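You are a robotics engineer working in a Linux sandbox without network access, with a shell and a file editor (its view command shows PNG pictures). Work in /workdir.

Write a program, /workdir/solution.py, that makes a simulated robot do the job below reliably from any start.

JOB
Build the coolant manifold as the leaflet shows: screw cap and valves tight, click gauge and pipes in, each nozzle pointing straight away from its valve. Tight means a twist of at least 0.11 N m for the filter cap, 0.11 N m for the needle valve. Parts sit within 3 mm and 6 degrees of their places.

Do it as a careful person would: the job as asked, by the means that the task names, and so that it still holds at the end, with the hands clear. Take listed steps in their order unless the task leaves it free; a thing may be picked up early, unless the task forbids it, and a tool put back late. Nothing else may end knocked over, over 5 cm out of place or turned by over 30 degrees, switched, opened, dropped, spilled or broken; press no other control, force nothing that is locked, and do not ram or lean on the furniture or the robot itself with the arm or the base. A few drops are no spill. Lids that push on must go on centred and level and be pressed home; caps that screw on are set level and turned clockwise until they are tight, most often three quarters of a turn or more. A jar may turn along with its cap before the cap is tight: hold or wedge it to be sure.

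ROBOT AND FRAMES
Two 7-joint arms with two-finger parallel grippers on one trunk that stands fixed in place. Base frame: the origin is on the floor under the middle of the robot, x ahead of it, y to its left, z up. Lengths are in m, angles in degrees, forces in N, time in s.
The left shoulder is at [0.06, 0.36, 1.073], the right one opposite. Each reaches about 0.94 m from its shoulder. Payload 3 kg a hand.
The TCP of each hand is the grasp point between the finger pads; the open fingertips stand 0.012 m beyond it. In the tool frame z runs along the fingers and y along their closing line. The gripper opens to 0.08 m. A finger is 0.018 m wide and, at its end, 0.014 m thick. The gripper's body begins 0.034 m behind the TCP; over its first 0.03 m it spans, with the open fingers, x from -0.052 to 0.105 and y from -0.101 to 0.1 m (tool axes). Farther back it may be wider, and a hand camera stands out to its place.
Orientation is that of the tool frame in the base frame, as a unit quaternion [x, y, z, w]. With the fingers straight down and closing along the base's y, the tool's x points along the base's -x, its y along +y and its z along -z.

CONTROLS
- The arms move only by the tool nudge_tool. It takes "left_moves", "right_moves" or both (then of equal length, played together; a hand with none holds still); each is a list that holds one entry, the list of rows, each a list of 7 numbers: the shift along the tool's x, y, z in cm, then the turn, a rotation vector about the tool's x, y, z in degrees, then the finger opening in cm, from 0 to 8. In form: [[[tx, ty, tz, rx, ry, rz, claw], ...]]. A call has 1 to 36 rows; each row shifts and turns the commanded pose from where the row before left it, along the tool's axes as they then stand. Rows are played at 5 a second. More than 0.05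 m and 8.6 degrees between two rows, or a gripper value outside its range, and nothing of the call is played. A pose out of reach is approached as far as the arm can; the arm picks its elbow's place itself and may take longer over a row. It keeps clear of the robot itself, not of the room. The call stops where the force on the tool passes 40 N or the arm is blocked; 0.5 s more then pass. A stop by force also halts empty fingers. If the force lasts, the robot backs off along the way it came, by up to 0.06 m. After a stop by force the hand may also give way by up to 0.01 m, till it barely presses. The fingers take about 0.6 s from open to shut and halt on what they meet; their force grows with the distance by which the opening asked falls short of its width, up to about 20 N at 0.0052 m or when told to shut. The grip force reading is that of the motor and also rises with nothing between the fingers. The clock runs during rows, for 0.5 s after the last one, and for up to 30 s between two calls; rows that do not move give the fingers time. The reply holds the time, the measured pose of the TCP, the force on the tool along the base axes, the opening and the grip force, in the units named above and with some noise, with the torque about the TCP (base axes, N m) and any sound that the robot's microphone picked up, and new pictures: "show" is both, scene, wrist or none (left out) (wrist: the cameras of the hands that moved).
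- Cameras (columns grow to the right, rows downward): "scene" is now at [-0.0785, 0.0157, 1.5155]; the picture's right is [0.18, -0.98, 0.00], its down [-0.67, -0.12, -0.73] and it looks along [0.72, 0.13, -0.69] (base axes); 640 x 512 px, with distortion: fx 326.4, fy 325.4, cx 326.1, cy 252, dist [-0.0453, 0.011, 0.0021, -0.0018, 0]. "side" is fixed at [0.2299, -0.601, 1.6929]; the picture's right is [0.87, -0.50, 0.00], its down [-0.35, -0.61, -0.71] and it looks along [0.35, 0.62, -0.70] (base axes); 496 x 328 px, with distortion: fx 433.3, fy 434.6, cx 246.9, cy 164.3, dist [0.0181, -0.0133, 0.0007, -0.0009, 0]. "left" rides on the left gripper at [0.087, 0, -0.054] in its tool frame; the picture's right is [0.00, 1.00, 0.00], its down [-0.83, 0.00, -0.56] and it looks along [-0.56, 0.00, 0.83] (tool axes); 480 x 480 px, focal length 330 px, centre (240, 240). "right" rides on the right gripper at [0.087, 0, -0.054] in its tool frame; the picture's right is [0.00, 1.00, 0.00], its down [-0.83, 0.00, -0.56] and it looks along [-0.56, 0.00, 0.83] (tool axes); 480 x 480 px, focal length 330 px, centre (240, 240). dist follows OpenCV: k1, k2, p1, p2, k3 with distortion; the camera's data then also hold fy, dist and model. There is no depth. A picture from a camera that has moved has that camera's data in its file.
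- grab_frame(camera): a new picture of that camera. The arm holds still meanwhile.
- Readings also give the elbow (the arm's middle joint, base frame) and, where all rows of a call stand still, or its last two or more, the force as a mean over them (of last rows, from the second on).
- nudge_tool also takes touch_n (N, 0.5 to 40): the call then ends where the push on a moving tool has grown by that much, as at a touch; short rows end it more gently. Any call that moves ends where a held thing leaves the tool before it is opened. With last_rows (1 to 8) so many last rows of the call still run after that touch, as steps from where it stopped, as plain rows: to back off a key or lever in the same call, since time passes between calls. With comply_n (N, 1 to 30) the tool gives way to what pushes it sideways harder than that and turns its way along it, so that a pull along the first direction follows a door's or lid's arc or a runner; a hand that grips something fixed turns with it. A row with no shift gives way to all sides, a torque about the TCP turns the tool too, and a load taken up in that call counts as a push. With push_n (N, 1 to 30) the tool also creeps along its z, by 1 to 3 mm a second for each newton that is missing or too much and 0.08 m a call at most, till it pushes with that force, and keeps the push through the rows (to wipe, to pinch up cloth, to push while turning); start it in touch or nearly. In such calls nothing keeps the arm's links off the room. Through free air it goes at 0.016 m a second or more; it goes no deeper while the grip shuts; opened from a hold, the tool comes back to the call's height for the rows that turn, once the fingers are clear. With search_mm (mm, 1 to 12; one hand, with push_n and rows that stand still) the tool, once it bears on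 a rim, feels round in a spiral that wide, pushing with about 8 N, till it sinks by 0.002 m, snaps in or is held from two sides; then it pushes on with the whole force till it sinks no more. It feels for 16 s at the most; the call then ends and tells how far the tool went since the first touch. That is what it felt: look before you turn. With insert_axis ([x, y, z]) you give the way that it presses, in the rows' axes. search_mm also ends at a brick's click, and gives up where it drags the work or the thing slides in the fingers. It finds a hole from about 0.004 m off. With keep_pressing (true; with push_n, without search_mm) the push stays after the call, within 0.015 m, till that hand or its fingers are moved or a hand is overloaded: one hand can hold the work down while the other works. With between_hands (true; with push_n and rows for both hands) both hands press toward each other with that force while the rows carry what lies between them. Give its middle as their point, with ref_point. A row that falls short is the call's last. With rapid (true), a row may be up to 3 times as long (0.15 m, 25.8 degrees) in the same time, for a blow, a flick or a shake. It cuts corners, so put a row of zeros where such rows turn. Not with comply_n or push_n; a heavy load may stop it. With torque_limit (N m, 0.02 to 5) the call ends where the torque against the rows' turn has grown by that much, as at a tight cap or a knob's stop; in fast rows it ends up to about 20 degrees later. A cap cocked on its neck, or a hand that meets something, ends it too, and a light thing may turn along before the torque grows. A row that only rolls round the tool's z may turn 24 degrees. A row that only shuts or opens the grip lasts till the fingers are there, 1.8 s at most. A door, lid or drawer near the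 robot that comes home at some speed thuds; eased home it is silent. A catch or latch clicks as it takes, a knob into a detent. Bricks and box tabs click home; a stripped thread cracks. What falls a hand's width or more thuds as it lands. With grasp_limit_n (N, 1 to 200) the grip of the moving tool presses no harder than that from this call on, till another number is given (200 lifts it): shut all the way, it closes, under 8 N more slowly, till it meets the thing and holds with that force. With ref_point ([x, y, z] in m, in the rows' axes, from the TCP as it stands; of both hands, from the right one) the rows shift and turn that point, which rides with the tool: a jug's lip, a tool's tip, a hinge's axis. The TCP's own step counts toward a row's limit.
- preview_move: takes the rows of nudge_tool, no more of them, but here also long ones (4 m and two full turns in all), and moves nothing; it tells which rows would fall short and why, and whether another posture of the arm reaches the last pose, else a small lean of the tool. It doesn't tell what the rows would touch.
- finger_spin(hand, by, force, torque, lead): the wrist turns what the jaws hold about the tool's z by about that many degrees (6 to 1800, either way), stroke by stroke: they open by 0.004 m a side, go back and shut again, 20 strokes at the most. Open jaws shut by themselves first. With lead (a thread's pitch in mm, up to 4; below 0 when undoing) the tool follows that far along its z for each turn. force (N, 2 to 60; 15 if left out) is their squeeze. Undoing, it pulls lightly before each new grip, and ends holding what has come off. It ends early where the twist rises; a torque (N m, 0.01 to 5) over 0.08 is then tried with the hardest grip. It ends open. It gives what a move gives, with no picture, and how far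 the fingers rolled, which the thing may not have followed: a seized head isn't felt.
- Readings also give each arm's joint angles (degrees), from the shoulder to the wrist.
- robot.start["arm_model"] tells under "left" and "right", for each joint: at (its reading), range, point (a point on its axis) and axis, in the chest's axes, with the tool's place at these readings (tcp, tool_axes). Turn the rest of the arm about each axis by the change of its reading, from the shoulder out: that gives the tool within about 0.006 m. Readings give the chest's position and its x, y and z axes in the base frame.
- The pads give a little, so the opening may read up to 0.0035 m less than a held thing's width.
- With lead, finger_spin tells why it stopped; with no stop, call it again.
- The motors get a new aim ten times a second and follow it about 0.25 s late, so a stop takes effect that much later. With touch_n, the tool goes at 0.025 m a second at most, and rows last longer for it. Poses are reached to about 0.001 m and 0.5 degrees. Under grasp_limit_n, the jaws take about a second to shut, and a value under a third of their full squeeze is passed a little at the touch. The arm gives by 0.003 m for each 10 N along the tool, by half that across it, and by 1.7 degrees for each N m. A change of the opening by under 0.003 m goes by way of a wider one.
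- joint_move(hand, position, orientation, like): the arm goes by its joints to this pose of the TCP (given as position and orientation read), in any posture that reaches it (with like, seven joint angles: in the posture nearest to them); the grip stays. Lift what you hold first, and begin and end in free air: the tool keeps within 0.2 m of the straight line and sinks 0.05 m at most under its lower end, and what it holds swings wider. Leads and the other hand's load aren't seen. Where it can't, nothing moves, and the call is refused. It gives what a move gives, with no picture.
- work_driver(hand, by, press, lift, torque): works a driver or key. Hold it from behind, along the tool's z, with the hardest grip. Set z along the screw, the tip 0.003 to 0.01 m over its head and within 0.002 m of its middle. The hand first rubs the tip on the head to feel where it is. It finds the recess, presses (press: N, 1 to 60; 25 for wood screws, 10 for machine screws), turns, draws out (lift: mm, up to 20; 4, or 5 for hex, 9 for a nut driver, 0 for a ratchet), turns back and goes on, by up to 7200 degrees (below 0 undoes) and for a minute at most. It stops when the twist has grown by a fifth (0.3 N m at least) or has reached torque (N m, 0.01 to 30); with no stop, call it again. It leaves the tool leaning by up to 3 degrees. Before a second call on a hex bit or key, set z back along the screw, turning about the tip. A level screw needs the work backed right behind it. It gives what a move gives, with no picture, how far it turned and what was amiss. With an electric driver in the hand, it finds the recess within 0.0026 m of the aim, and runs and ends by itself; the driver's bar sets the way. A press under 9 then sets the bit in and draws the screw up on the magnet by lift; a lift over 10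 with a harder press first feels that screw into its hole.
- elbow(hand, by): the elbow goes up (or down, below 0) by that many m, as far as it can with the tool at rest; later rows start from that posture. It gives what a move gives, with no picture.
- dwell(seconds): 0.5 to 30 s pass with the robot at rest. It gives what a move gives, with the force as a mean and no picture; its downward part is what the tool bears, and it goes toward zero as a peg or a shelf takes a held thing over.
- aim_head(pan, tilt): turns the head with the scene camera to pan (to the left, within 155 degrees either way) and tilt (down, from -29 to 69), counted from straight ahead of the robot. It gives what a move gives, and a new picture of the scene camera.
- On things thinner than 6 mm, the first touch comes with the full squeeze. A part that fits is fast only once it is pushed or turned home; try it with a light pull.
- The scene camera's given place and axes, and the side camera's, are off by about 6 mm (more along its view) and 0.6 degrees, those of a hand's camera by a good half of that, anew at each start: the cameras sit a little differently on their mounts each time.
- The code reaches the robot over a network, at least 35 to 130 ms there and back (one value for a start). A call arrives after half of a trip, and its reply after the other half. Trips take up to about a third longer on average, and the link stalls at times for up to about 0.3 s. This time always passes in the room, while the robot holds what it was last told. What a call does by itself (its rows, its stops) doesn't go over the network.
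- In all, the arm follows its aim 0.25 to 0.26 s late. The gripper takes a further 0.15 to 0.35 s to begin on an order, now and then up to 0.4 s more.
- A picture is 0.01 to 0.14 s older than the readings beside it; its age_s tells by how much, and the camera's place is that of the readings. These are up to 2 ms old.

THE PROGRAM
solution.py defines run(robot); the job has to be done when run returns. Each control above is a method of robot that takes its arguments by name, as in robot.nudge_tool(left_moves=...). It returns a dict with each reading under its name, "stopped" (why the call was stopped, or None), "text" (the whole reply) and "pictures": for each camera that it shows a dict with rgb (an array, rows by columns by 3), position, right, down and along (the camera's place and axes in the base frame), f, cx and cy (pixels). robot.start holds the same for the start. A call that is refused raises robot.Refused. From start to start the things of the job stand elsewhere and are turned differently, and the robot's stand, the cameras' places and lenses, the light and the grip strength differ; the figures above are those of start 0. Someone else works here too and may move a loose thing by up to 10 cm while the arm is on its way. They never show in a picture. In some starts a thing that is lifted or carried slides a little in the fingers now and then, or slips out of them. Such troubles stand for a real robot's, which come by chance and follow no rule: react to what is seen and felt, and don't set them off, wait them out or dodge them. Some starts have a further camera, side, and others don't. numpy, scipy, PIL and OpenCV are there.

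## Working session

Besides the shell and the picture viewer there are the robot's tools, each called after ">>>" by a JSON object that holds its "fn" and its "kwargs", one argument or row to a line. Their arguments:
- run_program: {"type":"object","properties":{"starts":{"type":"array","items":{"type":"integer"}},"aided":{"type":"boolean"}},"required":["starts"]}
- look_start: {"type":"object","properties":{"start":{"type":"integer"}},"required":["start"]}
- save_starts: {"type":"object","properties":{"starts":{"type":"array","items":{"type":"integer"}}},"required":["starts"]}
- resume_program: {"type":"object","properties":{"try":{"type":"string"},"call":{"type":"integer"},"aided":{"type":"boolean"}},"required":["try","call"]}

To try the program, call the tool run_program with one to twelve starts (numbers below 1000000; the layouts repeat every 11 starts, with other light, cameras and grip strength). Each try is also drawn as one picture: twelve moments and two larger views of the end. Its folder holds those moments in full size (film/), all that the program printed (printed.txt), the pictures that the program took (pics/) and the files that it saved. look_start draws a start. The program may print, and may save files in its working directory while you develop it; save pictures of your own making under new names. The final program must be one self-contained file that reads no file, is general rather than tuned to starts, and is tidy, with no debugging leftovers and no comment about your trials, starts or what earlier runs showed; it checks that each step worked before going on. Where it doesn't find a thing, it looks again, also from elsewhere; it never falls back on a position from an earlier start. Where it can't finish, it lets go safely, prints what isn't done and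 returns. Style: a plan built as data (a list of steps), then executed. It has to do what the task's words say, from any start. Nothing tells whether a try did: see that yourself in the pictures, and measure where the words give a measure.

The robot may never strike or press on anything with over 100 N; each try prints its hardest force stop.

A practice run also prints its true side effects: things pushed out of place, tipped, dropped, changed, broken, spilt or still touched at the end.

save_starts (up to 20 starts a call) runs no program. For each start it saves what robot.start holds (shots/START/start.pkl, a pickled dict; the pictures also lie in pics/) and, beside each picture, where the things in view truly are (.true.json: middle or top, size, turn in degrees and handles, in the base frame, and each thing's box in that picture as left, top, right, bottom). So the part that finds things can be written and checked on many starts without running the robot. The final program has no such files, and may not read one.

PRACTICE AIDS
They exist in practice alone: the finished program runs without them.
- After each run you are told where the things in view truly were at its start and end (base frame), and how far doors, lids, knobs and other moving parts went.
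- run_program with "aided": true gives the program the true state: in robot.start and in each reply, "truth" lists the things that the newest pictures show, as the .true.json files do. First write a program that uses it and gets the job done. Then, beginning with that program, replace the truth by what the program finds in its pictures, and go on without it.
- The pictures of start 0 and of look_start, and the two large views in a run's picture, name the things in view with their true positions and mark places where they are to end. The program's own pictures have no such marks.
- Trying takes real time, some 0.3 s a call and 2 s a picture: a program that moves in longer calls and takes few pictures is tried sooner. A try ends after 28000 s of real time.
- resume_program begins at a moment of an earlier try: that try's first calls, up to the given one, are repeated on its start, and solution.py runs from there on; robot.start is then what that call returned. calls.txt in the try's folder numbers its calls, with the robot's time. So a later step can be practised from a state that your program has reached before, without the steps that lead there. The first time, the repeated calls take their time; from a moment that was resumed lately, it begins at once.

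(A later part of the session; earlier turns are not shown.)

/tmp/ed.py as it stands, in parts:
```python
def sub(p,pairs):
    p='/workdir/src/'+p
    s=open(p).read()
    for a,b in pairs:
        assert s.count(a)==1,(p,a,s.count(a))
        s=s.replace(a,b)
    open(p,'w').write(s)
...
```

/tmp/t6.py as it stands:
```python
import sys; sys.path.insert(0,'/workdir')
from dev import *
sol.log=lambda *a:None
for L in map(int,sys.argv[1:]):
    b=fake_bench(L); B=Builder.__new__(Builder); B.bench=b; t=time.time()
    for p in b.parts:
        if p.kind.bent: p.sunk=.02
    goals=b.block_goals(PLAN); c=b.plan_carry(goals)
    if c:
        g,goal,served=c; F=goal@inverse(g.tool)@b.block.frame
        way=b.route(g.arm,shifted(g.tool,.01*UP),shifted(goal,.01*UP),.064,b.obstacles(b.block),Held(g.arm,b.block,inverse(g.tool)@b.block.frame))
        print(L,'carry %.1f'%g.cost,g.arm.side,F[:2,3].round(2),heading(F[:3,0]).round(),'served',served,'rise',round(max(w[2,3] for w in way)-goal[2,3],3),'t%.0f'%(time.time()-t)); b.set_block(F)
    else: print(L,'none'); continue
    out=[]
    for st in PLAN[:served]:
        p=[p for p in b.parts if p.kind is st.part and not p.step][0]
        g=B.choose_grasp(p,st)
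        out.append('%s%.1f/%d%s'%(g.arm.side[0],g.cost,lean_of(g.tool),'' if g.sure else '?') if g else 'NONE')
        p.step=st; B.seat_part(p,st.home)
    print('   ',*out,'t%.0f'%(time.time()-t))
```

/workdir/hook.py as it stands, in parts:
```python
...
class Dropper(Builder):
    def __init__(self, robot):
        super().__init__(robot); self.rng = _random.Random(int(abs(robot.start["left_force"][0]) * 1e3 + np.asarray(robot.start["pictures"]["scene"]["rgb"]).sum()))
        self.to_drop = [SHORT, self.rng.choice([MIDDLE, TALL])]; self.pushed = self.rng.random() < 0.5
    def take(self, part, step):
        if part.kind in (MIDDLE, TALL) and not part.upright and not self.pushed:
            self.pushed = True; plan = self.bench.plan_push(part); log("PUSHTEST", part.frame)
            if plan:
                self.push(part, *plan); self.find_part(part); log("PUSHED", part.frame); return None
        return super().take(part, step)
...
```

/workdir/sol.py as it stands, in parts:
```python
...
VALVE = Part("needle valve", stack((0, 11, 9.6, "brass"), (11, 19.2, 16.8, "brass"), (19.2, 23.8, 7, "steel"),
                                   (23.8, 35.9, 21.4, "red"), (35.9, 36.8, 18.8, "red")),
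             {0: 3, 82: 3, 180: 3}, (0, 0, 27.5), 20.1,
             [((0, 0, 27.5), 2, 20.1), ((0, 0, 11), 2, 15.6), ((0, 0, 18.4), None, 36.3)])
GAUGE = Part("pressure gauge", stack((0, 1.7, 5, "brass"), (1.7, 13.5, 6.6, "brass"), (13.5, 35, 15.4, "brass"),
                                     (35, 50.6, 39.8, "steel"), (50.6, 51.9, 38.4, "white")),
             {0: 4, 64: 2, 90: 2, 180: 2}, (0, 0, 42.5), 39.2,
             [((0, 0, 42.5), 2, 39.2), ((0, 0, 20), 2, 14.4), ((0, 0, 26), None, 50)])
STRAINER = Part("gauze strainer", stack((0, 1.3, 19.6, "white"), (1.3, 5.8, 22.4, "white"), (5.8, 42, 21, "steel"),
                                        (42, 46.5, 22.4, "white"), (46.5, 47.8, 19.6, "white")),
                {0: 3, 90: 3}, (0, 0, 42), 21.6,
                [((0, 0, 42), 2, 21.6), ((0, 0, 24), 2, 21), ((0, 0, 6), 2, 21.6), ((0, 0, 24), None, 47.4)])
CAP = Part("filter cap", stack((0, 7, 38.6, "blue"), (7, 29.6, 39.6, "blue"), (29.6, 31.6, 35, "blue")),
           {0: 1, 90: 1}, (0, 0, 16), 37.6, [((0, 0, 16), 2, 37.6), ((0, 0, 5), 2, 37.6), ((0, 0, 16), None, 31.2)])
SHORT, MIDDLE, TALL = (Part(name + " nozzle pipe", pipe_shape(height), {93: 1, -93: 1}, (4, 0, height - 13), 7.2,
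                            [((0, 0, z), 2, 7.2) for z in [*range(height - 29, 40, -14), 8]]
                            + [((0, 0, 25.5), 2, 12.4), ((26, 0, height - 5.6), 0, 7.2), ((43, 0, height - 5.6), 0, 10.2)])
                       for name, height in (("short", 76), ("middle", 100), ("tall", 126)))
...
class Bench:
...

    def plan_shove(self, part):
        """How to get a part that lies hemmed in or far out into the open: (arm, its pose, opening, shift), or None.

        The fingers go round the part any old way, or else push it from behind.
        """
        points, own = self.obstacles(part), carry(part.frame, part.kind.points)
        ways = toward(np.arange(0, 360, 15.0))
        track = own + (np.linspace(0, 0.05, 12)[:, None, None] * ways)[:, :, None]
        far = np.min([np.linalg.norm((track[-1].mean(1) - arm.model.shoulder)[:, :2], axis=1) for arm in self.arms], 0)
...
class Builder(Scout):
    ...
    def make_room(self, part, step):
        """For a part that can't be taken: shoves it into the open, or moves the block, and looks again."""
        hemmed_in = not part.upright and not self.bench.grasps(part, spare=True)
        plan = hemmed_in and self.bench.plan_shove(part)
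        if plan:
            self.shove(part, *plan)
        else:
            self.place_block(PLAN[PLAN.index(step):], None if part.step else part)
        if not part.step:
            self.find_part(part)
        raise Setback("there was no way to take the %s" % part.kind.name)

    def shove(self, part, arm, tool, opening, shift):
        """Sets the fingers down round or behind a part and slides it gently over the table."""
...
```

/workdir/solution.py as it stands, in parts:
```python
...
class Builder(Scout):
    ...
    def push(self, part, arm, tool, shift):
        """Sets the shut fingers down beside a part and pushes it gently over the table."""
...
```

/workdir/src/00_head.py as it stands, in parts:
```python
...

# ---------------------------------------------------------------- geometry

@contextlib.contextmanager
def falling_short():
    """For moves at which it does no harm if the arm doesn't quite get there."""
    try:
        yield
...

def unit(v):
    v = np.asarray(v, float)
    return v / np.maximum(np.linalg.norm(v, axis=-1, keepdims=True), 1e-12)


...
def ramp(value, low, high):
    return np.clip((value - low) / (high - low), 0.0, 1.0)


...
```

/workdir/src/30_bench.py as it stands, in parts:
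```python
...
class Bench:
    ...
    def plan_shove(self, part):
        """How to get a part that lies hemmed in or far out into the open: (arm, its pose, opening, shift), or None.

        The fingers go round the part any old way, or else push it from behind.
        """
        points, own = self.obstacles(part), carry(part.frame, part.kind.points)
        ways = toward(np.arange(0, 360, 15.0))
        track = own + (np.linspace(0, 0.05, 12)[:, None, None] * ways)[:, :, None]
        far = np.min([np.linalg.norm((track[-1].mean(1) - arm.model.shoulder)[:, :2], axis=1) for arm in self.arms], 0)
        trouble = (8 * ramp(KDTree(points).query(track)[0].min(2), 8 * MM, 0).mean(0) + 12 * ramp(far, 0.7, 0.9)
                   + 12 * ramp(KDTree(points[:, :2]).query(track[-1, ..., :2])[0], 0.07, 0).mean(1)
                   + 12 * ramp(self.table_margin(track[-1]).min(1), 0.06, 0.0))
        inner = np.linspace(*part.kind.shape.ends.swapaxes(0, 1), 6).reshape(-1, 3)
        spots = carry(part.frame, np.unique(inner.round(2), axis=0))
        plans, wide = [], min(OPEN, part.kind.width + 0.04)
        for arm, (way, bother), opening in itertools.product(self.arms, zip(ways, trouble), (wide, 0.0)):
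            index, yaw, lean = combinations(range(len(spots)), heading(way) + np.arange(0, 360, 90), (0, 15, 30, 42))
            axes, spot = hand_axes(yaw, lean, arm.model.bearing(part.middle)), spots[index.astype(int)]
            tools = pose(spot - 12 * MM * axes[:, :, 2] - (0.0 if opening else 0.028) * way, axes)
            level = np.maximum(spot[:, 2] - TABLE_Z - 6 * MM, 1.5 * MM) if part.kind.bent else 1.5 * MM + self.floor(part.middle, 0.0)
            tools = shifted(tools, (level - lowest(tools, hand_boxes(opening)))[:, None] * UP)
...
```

```bash
cd /workdir && cat > /tmp/e6.py <<'E'
exec(open('/tmp/ed.py').read())
sub('00_head.py',[('''# ---------------------------------------------------------------- geometry

@contextlib''','''@contextlib'''),('''            raise


def unit(v):''','''            raise


# ---------------------------------------------------------------- geometry

def unit(v):''')])
sub('30_bench.py',[('''        far = np.min([np.linalg.norm((track[-1].mean(1) - arm.model.shoulder)[:, :2], axis=1) for arm in self.arms], 0)
''','''        far = np.min([np.linalg.norm((track.mean(2) - arm.model.shoulder)[..., :2], axis=-1) for arm in self.arms], 0)
'''),('''+ 12 * ramp(far, 0.7, 0.9)
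''','''+ 12 * ramp(far[-1], 0.7, 0.9)
'''),('''        inner = np.linspace(*part''','''        trouble[far[-1] > np.maximum(0.83, far[0] - 0.01)] = np.inf
        inner = np.linspace(*part''')])
E
python /tmp/e6.py && sh build.sh; for s in 86 87 88 91; do echo "== $s"; python ev.py 021_start$s "DROPPED" 60 | sed 's/ w0.0[01]//g; s/ | check 0.[4-9][0-9]*//g; s/\[[^]]*\]//g; s/Done: click /OK /g; s/ pipe in//g' | cut -c1-1100; done
```

```text
== 86
1047:DROP short 14 30  | short 0.57  | 1137:grasp 6.44 left 27 | 1153:!left arm stopped: held thing left tool; commanded pose is no | short 0.55  | 1256:grasp 13 right 27 | set down  | short 0.56  | 1374:grasp 3.65 right 31 | in 25 h1 | 1414:!short doesn't go into its hole | in 17 h1 | 1475:grasp 0.25 right 4.9 S | in 9.07 snap h2 | OK short | 1556:grasp 8.01e-06 right 0.29 S | 1573:DROP middle 4 25  | middle 0.58  | 1918:grasp 6.62 right 11 | set down  | middle 0.61  | 2049:grasp 3.08 right 36 | in 16 h7 | check 0.36 | 2196:grasp 5.12e-10 right 0.87 S | in 10 snap h1 | OK middle | 2274:grasp 0.71 right 9.47 S | in 9.21 snap h1 | OK tall
== 87
1192:DROP short 8 24  | short 0.57  | 1294:grasp 8.65 left 14 | in 16 h1 | 1380:grasp 0.29 right 4.78 S | in 8.45 snap h2 | OK short | 1471:grasp 3.84e-05 right 0.09 S | in 8.99 snap h2 | OK middle | 1545:grasp 0.00 right 0.17 S | 1561:DROP tall 11 20  | tall 0.62  | 1717:drag left   | tall 0.58  | 1836:grasp 4.38 left 44 | in 33 h15 | 2119:!tall doesn't go into its hole | in 33 h15 | 2342:!tall doesn't go into its hole | in 32 h15 | 2581:!tall doesn't go into its hole | set down  | tall 0.57  | 2719:grasp 3.77 left 44 | in 17 h8 | 2875:grasp 4.2e-09 left 0.07 S | in 9.28 snap h2 | OK tall
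== 88
1133:DROP short 4 29  | short 0.59  | 1234:grasp 9.3 right 27 | set down  | short 0.62  | 1361:grasp 3.58 left 31 | in 16 h3 | 1471:grasp 0.46 right 5.03 S | in 9.58 snap h1 | OK short | 1546:grasp 0.50 right 0.29 S | 1565:DROP middle 11 36  | middle 0.62  | 1688:grasp 5.33 right 9.46 | set down  | middle 0.64  | 1829:grasp 3.43 right 28 | in 17 h3 | 1939:grasp 9.79e-09 left 0.12 S | in 25 h10 | 2140:!middle doesn't go into its hole | in 8.73 snap h2 | OK middle | 2241:grasp 0.61 right 9.5 S | in 9.28 snap h1 | OK tall
== 91
1424:DROP short 4 21  | short 0.53  | 1541:grasp 10 right 45 | set down  | 1563:!right arm stopped: held thing left tool; commanded pose is n | short 0.55  | 1717:grasp 15 right 24 | set down  | short 0.57  | 1848:grasp 3.24 left 49 | in 16 h3 | 1965:grasp 0.34 right 4.95 S | in 9.61 snap h1 | OK short | 2055:grasp 3.76e-05 right 0.51 S | in 9.16 snap h1 | OK middle | 2130:grasp 0.92 right 15 S | 2152:DROP tall 14 25  | tall 0.60  | 2252:grasp 6.84 left 20 | set down  | tall 0.59  | 2356:grasp 3.82 left 44 | in 17 h3 | 2491:grasp 1.62e-09 right 0.23 S | in 9.2 snap h1 | OK tall
```

```bash
cd /workdir && python - <<'E'
s=open('hook.py').read()
s=s.replace("self.to_drop = [SHORT, self.rng.choice([MIDDLE, TALL])]; self.pushed = self.rng.random() < 0.5","self.to_drop = [self.rng.choice([SHORT, SHORT, MIDDLE]), self.rng.choice([VALVE, VALVE, GAUGE, CAP, STRAINER])]; self.pushed = self.rng.random() < 0.4")
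s=s.replace("if part.kind in (MIDDLE, TALL) and not part.upright and not self.pushed","if not part.upright and not self.pushed").replace("plan_push","plan_shove").replace("self.push(","self.shove(")
open('hook.py','w').write(s)
E
export OMP_NUM_THREADS=1; (timeout 500 python t6.py 0 5 2 > /tmp/o0 2>&1 & timeout 500 python t6.py 1 7 3 > /tmp/o1 2>&1; wait; cat /tmp/o0 /tmp/o1 | cut -c1-200); cat sol.py hook.py > solution.py && python -c "import solution" && cp -r src /tmp/src_022
```

```text
0 | carry 13.8 l x-2 l12 -> [0.6 0.1] 90: l0.0/0 r0.0/0 l0.0/0 l0.0/0 l0.0/0 l0.9/19 r2.3/19 r0.1/4 r0.3/4 t27
5 | carry 7.2 r x-2 l12 -> [ 0.61 -0.45] -165: r0.0/0 r0.6/0 r0.0/0 r0.0/0 r0.0/0 r2.7/39 r2.8/19 r0.0/0 r0.3/4 t33
2 | carry 23.1 l x-2 l32 -> [ 0.64 -0.06] 60: r0.0/0 r0.0/0 l0.0/0 l0.0/0 l0.0/0 l0.0/0 r2.4/24 r1.6/24 r0.8/14 t31
1 | carry 6.4 l x-2 l0 -> [0.63 0.09] 75: r0.0/0 r0.0/0 l0.0/0 l0.0/0 l0.0/0 l0.0/0 r3.5/34 r1.2/19 r5.0/45 t33
7 | pull [-0.07 -0.01] | carry 19.6 l x-2 l22 -> [0.67 0.58] 90: l0.0/0 l0.0/0 l0.0/0 l0.0/0 l0.0/0 l0.0/0 | carry 11.5 l x5 l12 -> [0.67 0.03] 90: r2.3/19 r0.0/4 r0.8/14 t54
3 | stay r2.6/48 l0.0/0 | carry 7.6 l x-2 l0 -> [ 0.63 -0.02] 90: l0.0/0 l0.0/0 l0.6/9 l2.7/22?* r2.3/19 r0.0/0 r1.0/19 t34
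```

>>> {"fn": "run_program", "kwargs": {
  "starts": [94,95,96,97,98,99,100,101,102,103]
}}

```text
start 94: the program ran to its end; ended at 1958 s after 609 calls; force stops 0; side effects: none; picture: runs/022_start94/film.png
truly, at the start (base frame, m): manifold block middle [0.819, 0.23, 0.759], turned -3.0 degrees; gauze strainer middle [0.8, 0.11, 0.764], turned -111.0 degrees; filter cap middle [0.676, -0.212, 0.756], turned -61.0 degrees; pressure gauge middle [0.8, 0.636, 0.766], turned 129.0 degrees; needle valve middle [0.595, 0.381, 0.758], turned -175.0 degrees; short nozzle pipe middle [0.897, -0.022, 0.784], turned 93.0 degrees; needle valve middle [0.626, 0.076, 0.758], turned 5.0 degrees; middle nozzle pipe middle [0.908, -0.065, 0.797], turned 118.0 degrees; needle valve middle [0.647, 0.348, 0.758], turned -8.0 degrees; tall nozzle pipe middle [0.885, 0.036, 0.809], turned 103.0 degrees; valve holder middle [0.715, 0.46, 0.75], turned -90.0 degrees; pipe holder middle [0.874, -0.023, 0.753], turned -77.0 degrees
truly, at the end (base frame, m): manifold block middle [0.712, 0.078, 0.759], turned 90.0 degrees; gauze strainer middle [0.712, 0.003, 0.77], turned 179.0 degrees; filter cap middle [0.712, 0.003, 0.786], turned -53.0 degrees; pressure gauge middle [0.712, 0.053, 0.785], turned 178.0 degrees; needle valve middle [0.693, 0.19, 0.779], turned -138.0 degrees; short nozzle pipe middle [0.753, 0.097, 0.788], turned 91.0 degrees; needle valve middle [0.694, 0.096, 0.779], turned 12.0 degrees; middle nozzle pipe middle [0.753, 0.143, 0.8], turned 90.0 degrees; needle valve middle [0.694, 0.143, 0.779], turned 0.0 degrees; tall nozzle pipe middle [0.752, 0.189, 0.813], turned 87.0 degrees
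FAILED click the gauge in

start 95: the program ran to its end; ended at 3058 s after 1326 calls; force stops 0; side effects: none; picture: runs/022_start95/film.png
truly, at the start (base frame, m): manifold block middle [0.893, 0.128, 0.759], turned 103.0 degrees; gauze strainer middle [0.641, 0.205, 0.764], turned -109.0 degrees; filter cap middle [0.721, 0.075, 0.756], turned -150.0 degrees; pressure gauge middle [0.757, 0.554, 0.766], turned 15.0 degrees; needle valve middle [0.654, 0.36, 0.758], turned -93.0 degrees; short nozzle pipe middle [0.798, -0.194, 0.784], turned 43.0 degrees; needle valve middle [0.741, 0.252, 0.758], turned 143.0 degrees; middle nozzle pipe middle [0.772, -0.23, 0.797], turned 68.0 degrees; needle valve middle [0.622, 0.003, 0.758], turned -89.0 degrees; tall nozzle pipe middle [0.835, -0.147, 0.809], turned 53.0 degrees; pipe holder middle [0.782, -0.176, 0.753], turned -127.0 degrees; valve holder middle [0.765, 0.41, 0.75], turned -90.0 degrees
truly, at the end (base frame, m): manifold block middle [0.693, 0.057, 0.759], turned 107.0 degrees; gauze strainer middle [0.714, -0.015, 0.77], turned -92.0 degrees; filter cap middle [0.714, -0.014, 0.786], turned -124.0 degrees; pressure gauge middle [0.7, 0.034, 0.784], turned 108.0 degrees; needle valve middle [0.643, 0.16, 0.779], turned 6.0 degrees; short nozzle pipe middle [0.696, 0.609, 0.749], turned 60.0 degrees; needle valve middle [0.657, 0.115, 0.779], turned 156.0 degrees; middle nozzle pipe middle [0.713, 0.131, 0.8], turned 106.0 degrees; needle valve middle [0.67, 0.07, 0.779], turned -96.0 degrees; tall nozzle pipe middle [0.7, 0.177, 0.813], turned 108.0 degrees
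FAILED click the short pipe in

start 96: the program ran to its end; ended at 1629 s after 616 calls; force stops 0; side effects: none; picture: runs/022_start96/film.png
truly, at the start (base frame, m): manifold block middle [0.735, 0.113, 0.759], turned -99.0 degrees; gauze strainer middle [0.58, 0.16, 0.764], turned -31.0 degrees; filter cap middle [0.632, -0.124, 0.756], turned 101.0 degrees; pressure gauge middle [0.813, 0.534, 0.766], turned -103.0 degrees; needle valve middle [0.609, 0.224, 0.758], turned -111.0 degrees; short nozzle pipe middle [0.783, -0.192, 0.784], turned 41.0 degrees; needle valve middle [0.83, 0.175, 0.758], turned 66.0 degrees; middle nozzle pipe middle [0.755, -0.227, 0.797], turned 67.0 degrees; needle valve middle [0.627, 0.491, 0.758], turned -131.0 degrees; tall nozzle pipe middle [0.82, -0.146, 0.809], turned 52.0 degrees; valve holder middle [0.715, 0.41, 0.75], turned -90.0 degrees
truly, at the end (base frame, m): manifold block middle [0.675, 0.071, 0.759], turned -107.0 degrees; gauze strainer middle [0.698, 0.142, 0.77], turned -126.0 degrees; filter cap middle [0.698, 0.142, 0.786], turned 5.0 degrees; pressure gauge middle [0.683, 0.094, 0.784], turned -109.0 degrees; needle valve middle [0.673, 0.003, 0.779], turned -78.0 degrees; short nozzle pipe middle [0.63, 0.065, 0.788], turned -105.0 degrees; needle valve middle [0.687, 0.048, 0.779], turned 63.0 degrees; middle nozzle pipe middle [0.617, 0.02, 0.8], turned -107.0 degrees; needle valve middle [0.659, -0.042, 0.779], turned -116.0 degrees; tall nozzle pipe middle [0.603, -0.024, 0.813], turned -108.0 degrees

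start 97: the program ran to its end; ended at 2161 s after 642 calls; force stops 0; side effects: none; picture: runs/022_start97/film.png
truly, at the start (base frame, m): manifold block middle [0.717, 0.012, 0.759], turned 178.0 degrees; gauze strainer middle [0.679, -0.078, 0.764], turned -94.0 degrees; filter cap middle [0.82, 0.152, 0.756], turned -38.0 degrees; pressure gauge middle [0.644, 0.229, 0.766], turned 140.0 degrees; needle valve middle [0.849, 0.493, 0.758], turned 127.0 degrees; short nozzle pipe middle [0.793, -0.151, 0.784], turned 57.0 degrees; needle valve middle [0.579, 0.173, 0.758], turned 75.0 degrees; middle nozzle pipe middle [0.775, -0.192, 0.797], turned 82.0 degrees; needle valve middle [0.665, 0.131, 0.758], turned 7.0 degrees; tall nozzle pipe middle [0.817, -0.097, 0.809], turned 67.0 degrees; pipe holder middle [0.773, -0.138, 0.753], turned -113.0 degrees; valve holder middle [0.715, 0.41, 0.75], turned -90.0 degrees
truly, at the end (base frame, m): manifold block middle [0.674, 0.03, 0.759], turned -136.0 degrees; gauze strainer middle [0.729, 0.082, 0.77], turned -80.0 degrees; filter cap middle [0.728, 0.081, 0.786], turned -30.0 degrees; pressure gauge middle [0.692, 0.047, 0.784], turned -138.0 degrees; needle valve middle [0.639, -0.028, 0.779], turned 117.0 degrees; short nozzle pipe middle [0.704, 0.008, 0.77], turned -46.0 degrees; needle valve middle [0.673, 0.004, 0.779], turned 89.0 degrees; middle nozzle pipe middle [0.599, 0.015, 0.8], turned -137.0 degrees; needle valve middle [0.605, -0.06, 0.779], turned -153.0 degrees; tall nozzle pipe middle [0.564, -0.018, 0.813], turned -136.0 degrees
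FAILED click the short pipe in

start 98: the program ran to its end; ended at 3453 s after 1323 calls; force stops 0; side effects: none; picture: runs/022_start98/film.png
truly, at the start (base frame, m): manifold block middle [0.81, 0.129, 0.759], turned 89.0 degrees; gauze strainer middle [0.697, 0.1, 0.764], turned 64.0 degrees; filter cap middle [0.746, -0.274, 0.756], turned -28.0 degrees; pressure gauge middle [0.646, 0.173, 0.766], turned 17.0 degrees; needle valve middle [0.591, 0.402, 0.758], turned -16.0 degrees; short nozzle pipe middle [0.781, -0.143, 0.784], turned 87.0 degrees; needle valve middle [0.788, 0.563, 0.749], turned -37.0 degrees; middle nozzle pipe middle [0.787, -0.187, 0.797], turned 112.0 degrees; needle valve middle [0.679, 0.306, 0.749], turned 128.0 degrees; tall nozzle pipe middle [0.775, -0.084, 0.809], turned 97.0 degrees; valve holder middle [0.742, 0.431, 0.75], turned -120.0 degrees; pipe holder middle [0.757, -0.142, 0.753], turned -83.0 degrees
truly, at the end (base frame, m): manifold block middle [0.607, -0.034, 0.759], turned 91.0 degrees; gauze strainer middle [0.608, -0.109, 0.77], turned 50.0 degrees; filter cap middle [0.608, -0.109, 0.786], turned -176.0 degrees; pressure gauge middle [0.607, -0.059, 0.784], turned 91.0 degrees; needle valve middle [0.587, 0.031, 0.779], turned -8.0 degrees; short nozzle pipe middle [0.647, -0.014, 0.788], turned 92.0 degrees; needle valve middle [0.586, 0.078, 0.779], turned -75.0 degrees; middle nozzle pipe middle [0.646, 0.033, 0.8], turned 94.0 degrees; needle valve middle [0.588, -0.016, 0.779], turned -138.0 degrees; tall nozzle pipe middle [0.645, 0.079, 0.813], turned 91.0 degrees
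FAILED screw the third valve in

start 99: the program ran to its end; ended at 1889 s after 667 calls; force stops 0; side effects: none; picture: runs/022_start99/film.png
truly, at the start (base frame, m): manifold block middle [0.812, 0.051, 0.759], turned -175.0 degrees; gauze strainer middle [0.706, 0.13, 0.764], turned -93.0 degrees; filter cap middle [0.628, -0.117, 0.756], turned -142.0 degrees; pressure gauge middle [0.867, 0.368, 0.766], turned 159.0 degrees; needle valve middle [0.606, 0.369, 0.758], turned -80.0 degrees; short nozzle pipe middle [0.834, -0.161, 0.784], turned 91.0 degrees; needle valve middle [0.744, 0.214, 0.758], turned -138.0 degrees; middle nozzle pipe middle [0.842, -0.205, 0.797], turned 116.0 degrees; needle valve middle [0.664, 0.128, 0.758], turned -8.0 degrees; tall nozzle pipe middle [0.824, -0.103, 0.809], turned 101.0 degrees; pipe holder middle [0.81, -0.161, 0.753], turned -79.0 degrees; valve holder middle [0.715, 0.41, 0.75], turned -90.0 degrees
truly, at the end (base frame, m): manifold block middle [0.575, 0.095, 0.759], turned 92.0 degrees; gauze strainer middle [0.578, 0.02, 0.77], turned -90.0 degrees; filter cap middle [0.577, 0.021, 0.786], turned -135.0 degrees; pressure gauge middle [0.576, 0.071, 0.784], turned 91.0 degrees; needle valve middle [0.554, 0.16, 0.779], turned -43.0 degrees; short nozzle pipe middle [0.615, 0.115, 0.788], turned 92.0 degrees; needle valve middle [0.556, 0.113, 0.779], turned -130.0 degrees; middle nozzle pipe middle [0.613, 0.163, 0.8], turned 93.0 degrees; needle valve middle [0.553, 0.207, 0.779], turned -123.0 degrees; tall nozzle pipe middle [0.612, 0.209, 0.813], turned 91.0 degrees

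start 100: the program ran to its end; ended at 1886 s after 740 calls; force stops 0; side effects: none; picture: runs/022_start100/film.png
truly, at the start (base frame, m): manifold block middle [0.714, 0.155, 0.759], turned 162.0 degrees; gauze strainer middle [0.703, -0.018, 0.764], turned 169.0 degrees; filter cap middle [0.666, -0.261, 0.756], turned 77.0 degrees; pressure gauge middle [0.677, 0.57, 0.766], turned 41.0 degrees; needle valve middle [0.592, 0.494, 0.758], turned -171.0 degrees; short nozzle pipe middle [0.896, -0.091, 0.784], turned 60.0 degrees; needle valve middle [0.622, 0.323, 0.758], turned -34.0 degrees; middle nozzle pipe middle [0.88, -0.132, 0.797], turned 85.0 degrees; needle valve middle [0.737, 0.554, 0.758], turned -68.0 degrees; tall nozzle pipe middle [0.917, -0.035, 0.809], turned 70.0 degrees; valve holder middle [0.715, 0.41, 0.75], turned -90.0 degrees; pipe holder middle [0.875, -0.079, 0.753], turned -110.0 degrees
truly, at the end (base frame, m): manifold block middle [0.713, 0.156, 0.759], turned 161.0 degrees; gauze strainer middle [0.784, 0.132, 0.77], turned 165.0 degrees; filter cap middle [0.783, 0.132, 0.786], turned 164.0 degrees; pressure gauge middle [0.736, 0.148, 0.784], turned 160.0 degrees; needle valve middle [0.645, 0.161, 0.779], turned -161.0 degrees; short nozzle pipe middle [0.708, 0.201, 0.788], turned 163.0 degrees; needle valve middle [0.689, 0.145, 0.779], turned 11.0 degrees; middle nozzle pipe middle [0.665, 0.216, 0.8], turned 160.0 degrees; needle valve middle [0.601, 0.176, 0.779], turned -70.0 degrees; tall nozzle pipe middle [0.62, 0.232, 0.813], turned 160.0 degrees

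start 101: the program ran to its end; ended at 3203 s after 1264 calls; force stops 0; side effects: none; picture: runs/022_start101/film.png
truly, at the start (base frame, m): manifold block middle [0.832, 0.109, 0.759], turned 176.0 degrees; gauze strainer middle [0.623, 0.033, 0.764], turned -80.0 degrees; filter cap middle [0.653, -0.202, 0.756], turned -8.0 degrees; pressure gauge middle [0.69, 0.196, 0.766], turned -127.0 degrees; needle valve middle [0.624, 0.511, 0.758], turned 42.0 degrees; short nozzle pipe middle [0.844, -0.048, 0.784], turned 116.0 degrees; needle valve middle [0.743, 0.271, 0.758], turned 70.0 degrees; middle nozzle pipe middle [0.871, -0.084, 0.797], turned 142.0 degrees; needle valve middle [0.653, 0.455, 0.758], turned 44.0 degrees; tall nozzle pipe middle [0.81, 0.0, 0.809], turned 126.0 degrees; valve holder middle [0.715, 0.41, 0.75], turned -90.0 degrees
truly, at the end (base frame, m): manifold block middle [0.64, -0.069, 0.759], turned 61.0 degrees; gauze strainer middle [0.645, -0.061, 0.781], turned -167.0 degrees; filter cap middle [0.604, -0.134, 0.786], turned 2.0 degrees; pressure gauge middle [0.628, -0.091, 0.784], turned 59.0 degrees; needle valve middle [0.656, -0.003, 0.779], turned -169.0 degrees; short nozzle pipe middle [0.685, -0.073, 0.788], turned 61.0 degrees; needle valve middle [0.689, 0.59, 0.758], turned -171.0 degrees; middle nozzle pipe middle [0.708, -0.032, 0.8], turned 61.0 degrees; needle valve middle [0.679, 0.038, 0.779], turned 53.0 degrees; tall nozzle pipe middle [0.73, 0.009, 0.813], turned 61.0 degrees
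FAILED put the strainer into the neck
FAILED screw the first valve in

start 102: the program ran to its end; ended at 2385 s after 881 calls; force stops 0; side effects: none; picture: runs/022_start102/film.png
truly, at the start (base frame, m): manifold block middle [0.8, 0.18, 0.759], turned 31.0 degrees; gauze strainer middle [0.608, -0.288, 0.764], turned 23.0 degrees; filter cap middle [0.677, -0.051, 0.756], turned -157.0 degrees; pressure gauge middle [0.741, 0.487, 0.754], turned 16.0 degrees; needle valve middle [0.618, 0.167, 0.758], turned 151.0 degrees; short nozzle pipe middle [0.824, -0.149, 0.784], turned 60.0 degrees; needle valve middle [0.721, 0.015, 0.758], turned -173.0 degrees; middle nozzle pipe middle [0.809, -0.191, 0.797], turned 85.0 degrees; needle valve middle [0.838, 0.423, 0.758], turned -77.0 degrees; tall nozzle pipe middle [0.845, -0.094, 0.809], turned 70.0 degrees; valve holder middle [0.669, 0.435, 0.75], turned -105.0 degrees
truly, at the end (base frame, m): manifold block middle [0.571, -0.019, 0.759], turned 90.0 degrees; gauze strainer middle [0.571, -0.094, 0.77], turned 38.0 degrees; filter cap middle [0.571, -0.093, 0.786], turned 148.0 degrees; pressure gauge middle [0.571, -0.043, 0.784], turned 91.0 degrees; needle valve middle [0.553, 0.047, 0.779], turned -173.0 degrees; short nozzle pipe middle [0.612, 0.0, 0.788], turned 91.0 degrees; needle valve middle [0.553, 0.0, 0.779], turned -166.0 degrees; middle nozzle pipe middle [0.612, 0.047, 0.8], turned 90.0 degrees; needle valve middle [0.553, 0.094, 0.779], turned -47.0 degrees; tall nozzle pipe middle [0.612, 0.094, 0.813], turned 91.0 degrees

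start 103: the program ran to its end; ended at 1540 s after 547 calls; force stops 0; side effects: none; picture: runs/022_start103/film.png
truly, at the start (base frame, m): manifold block middle [0.728, 0.068, 0.759], turned 4.0 degrees; gauze strainer middle [0.648, -0.119, 0.764], turned 104.0 degrees; filter cap middle [0.607, -0.24, 0.756], turned -135.0 degrees; pressure gauge middle [0.606, 0.436, 0.766], turned 54.0 degrees; needle valve middle [0.848, 0.313, 0.758], turned -81.0 degrees; short nozzle pipe middle [0.834, -0.178, 0.784], turned 56.0 degrees; needle valve middle [0.773, 0.142, 0.758], turned 139.0 degrees; middle nozzle pipe middle [0.816, -0.219, 0.797], turned 81.0 degrees; needle valve middle [0.789, 0.276, 0.758], turned 162.0 degrees; tall nozzle pipe middle [0.859, -0.124, 0.809], turned 66.0 degrees; pipe holder middle [0.814, -0.164, 0.753], turned -114.0 degrees; valve holder middle [0.715, 0.41, 0.75], turned -90.0 degrees
truly, at the end (base frame, m): manifold block middle [0.63, 0.072, 0.759], turned 92.0 degrees; gauze strainer middle [0.633, -0.003, 0.77], turned 107.0 degrees; filter cap middle [0.633, -0.003, 0.786], turned -127.0 degrees; pressure gauge middle [0.631, 0.047, 0.784], turned 91.0 degrees; needle valve middle [0.609, 0.184, 0.779], turned -115.0 degrees; short nozzle pipe middle [0.671, 0.091, 0.788], turned 91.0 degrees; needle valve middle [0.612, 0.09, 0.779], turned 154.0 degrees; middle nozzle pipe middle [0.669, 0.139, 0.8], turned 92.0 degrees; needle valve middle [0.61, 0.137, 0.779], turned 156.0 degrees; tall nozzle pipe middle [0.668, 0.186, 0.813], turned 92.0 degrees
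```

```bash
cd /workdir; f() { sed 's/ w0.0[0-4]//g; s/Done: /OK /g; s/ pipe in//g' | cut -c1-${1:-1500}; }; echo "== 94"; python ev.py 022_start94 "Done: screw the third" 40 "FAILED" | f; echo "== 98"; python ev.py 022_start98 "Done: screw the second" 45 "FAILED" | f; echo "== 101"; python ev.py 022_start101 "grasp" 45 "FAILED" | f
```

```text
== 94
OK screw third valve in | 1149:grasp 0.67 left 10 S | in 20 h1 | check 0.58 | 1225:!there was no way to take gauge | 1285:!there was no way to take gauge | 1338:!there was no way to take gauge | 1388:!there was no way to take gauge | 1439:!there was no way to take gauge | 1497:!there was no way to take gauge | 1590:!there was no way to take gauge | 1657:!there was no way to take gauge | 1752:!there was no way to take gauge | 1874:!there was no way to take gauge | FAILED: click gauge in
== 98
OK screw second valve in | 1059:grasp 4.79 left 15 | in 23 h0 | check 0.60 | check 0.53 | check 0.74 | check 0.71 | check 0.72 | check 0.72 | check 0.73 | check 0.72 | check 0.71 | check 0.70 | check 0.73 | check 0.75 | check 0.75 | check 0.76 | check 0.73 | check 0.73 | check 0.75 | check 0.74 | check 0.73 | check 0.76 | check 0.73 | check 0.74 | check 0.75 | check 0.75 | check 0.75 | check 0.73 | check 0.75 | check 0.74 | check 0.72 | check 0.7 | check 0.72 | check 0.73 | check 0.73 | check 0.72 | check 0.74 | check 0.69 | check 0.78 | check 0.76 | check 0.76 | check 0.71 | check 0.73 | check 0.73
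== 101
384:grasp 4.72e-10 right 0 S | 400:DROP strainer 9 17 [650 -70 794 y0 t0] | 561:!strainer is not to be found | 691:!strainer is not to be found | 836:!strainer is not to be found | 1002:!strainer is not to be found | 1162:!strainer is not to be found | 1332:!strainer is not to be found | 1530:!strainer is not to be found | 1766:!strainer is not to be found | 1999:!strainer is not to be found | FAILED: put strainer into neck
```

```bash
cd /workdir; ls; wc -l src/*.py
```

```text
__pycache__
ba.py
build.sh
dev.py
ed.py
ev.py
geo.py
hook.py
lg.sh
lg2.sh
lib.py
mont.py
near.py
pics
pp.sh
runs
shots
sol.py
solution.py
src
start0
stat.sh
t10.py
t11.py
t12.py
t6.py
t7.py
t8.py
t9.py
   124 src/00_head.py
    24 src/05_debug.py
   195 src/10_arm.py
   185 src/15_shapes.py
   399 src/20_view.py
    33 src/25_plan.py
   605 src/30_bench.py
   284 src/40_scout.py
   503 src/50_build.py
  2352 total
```

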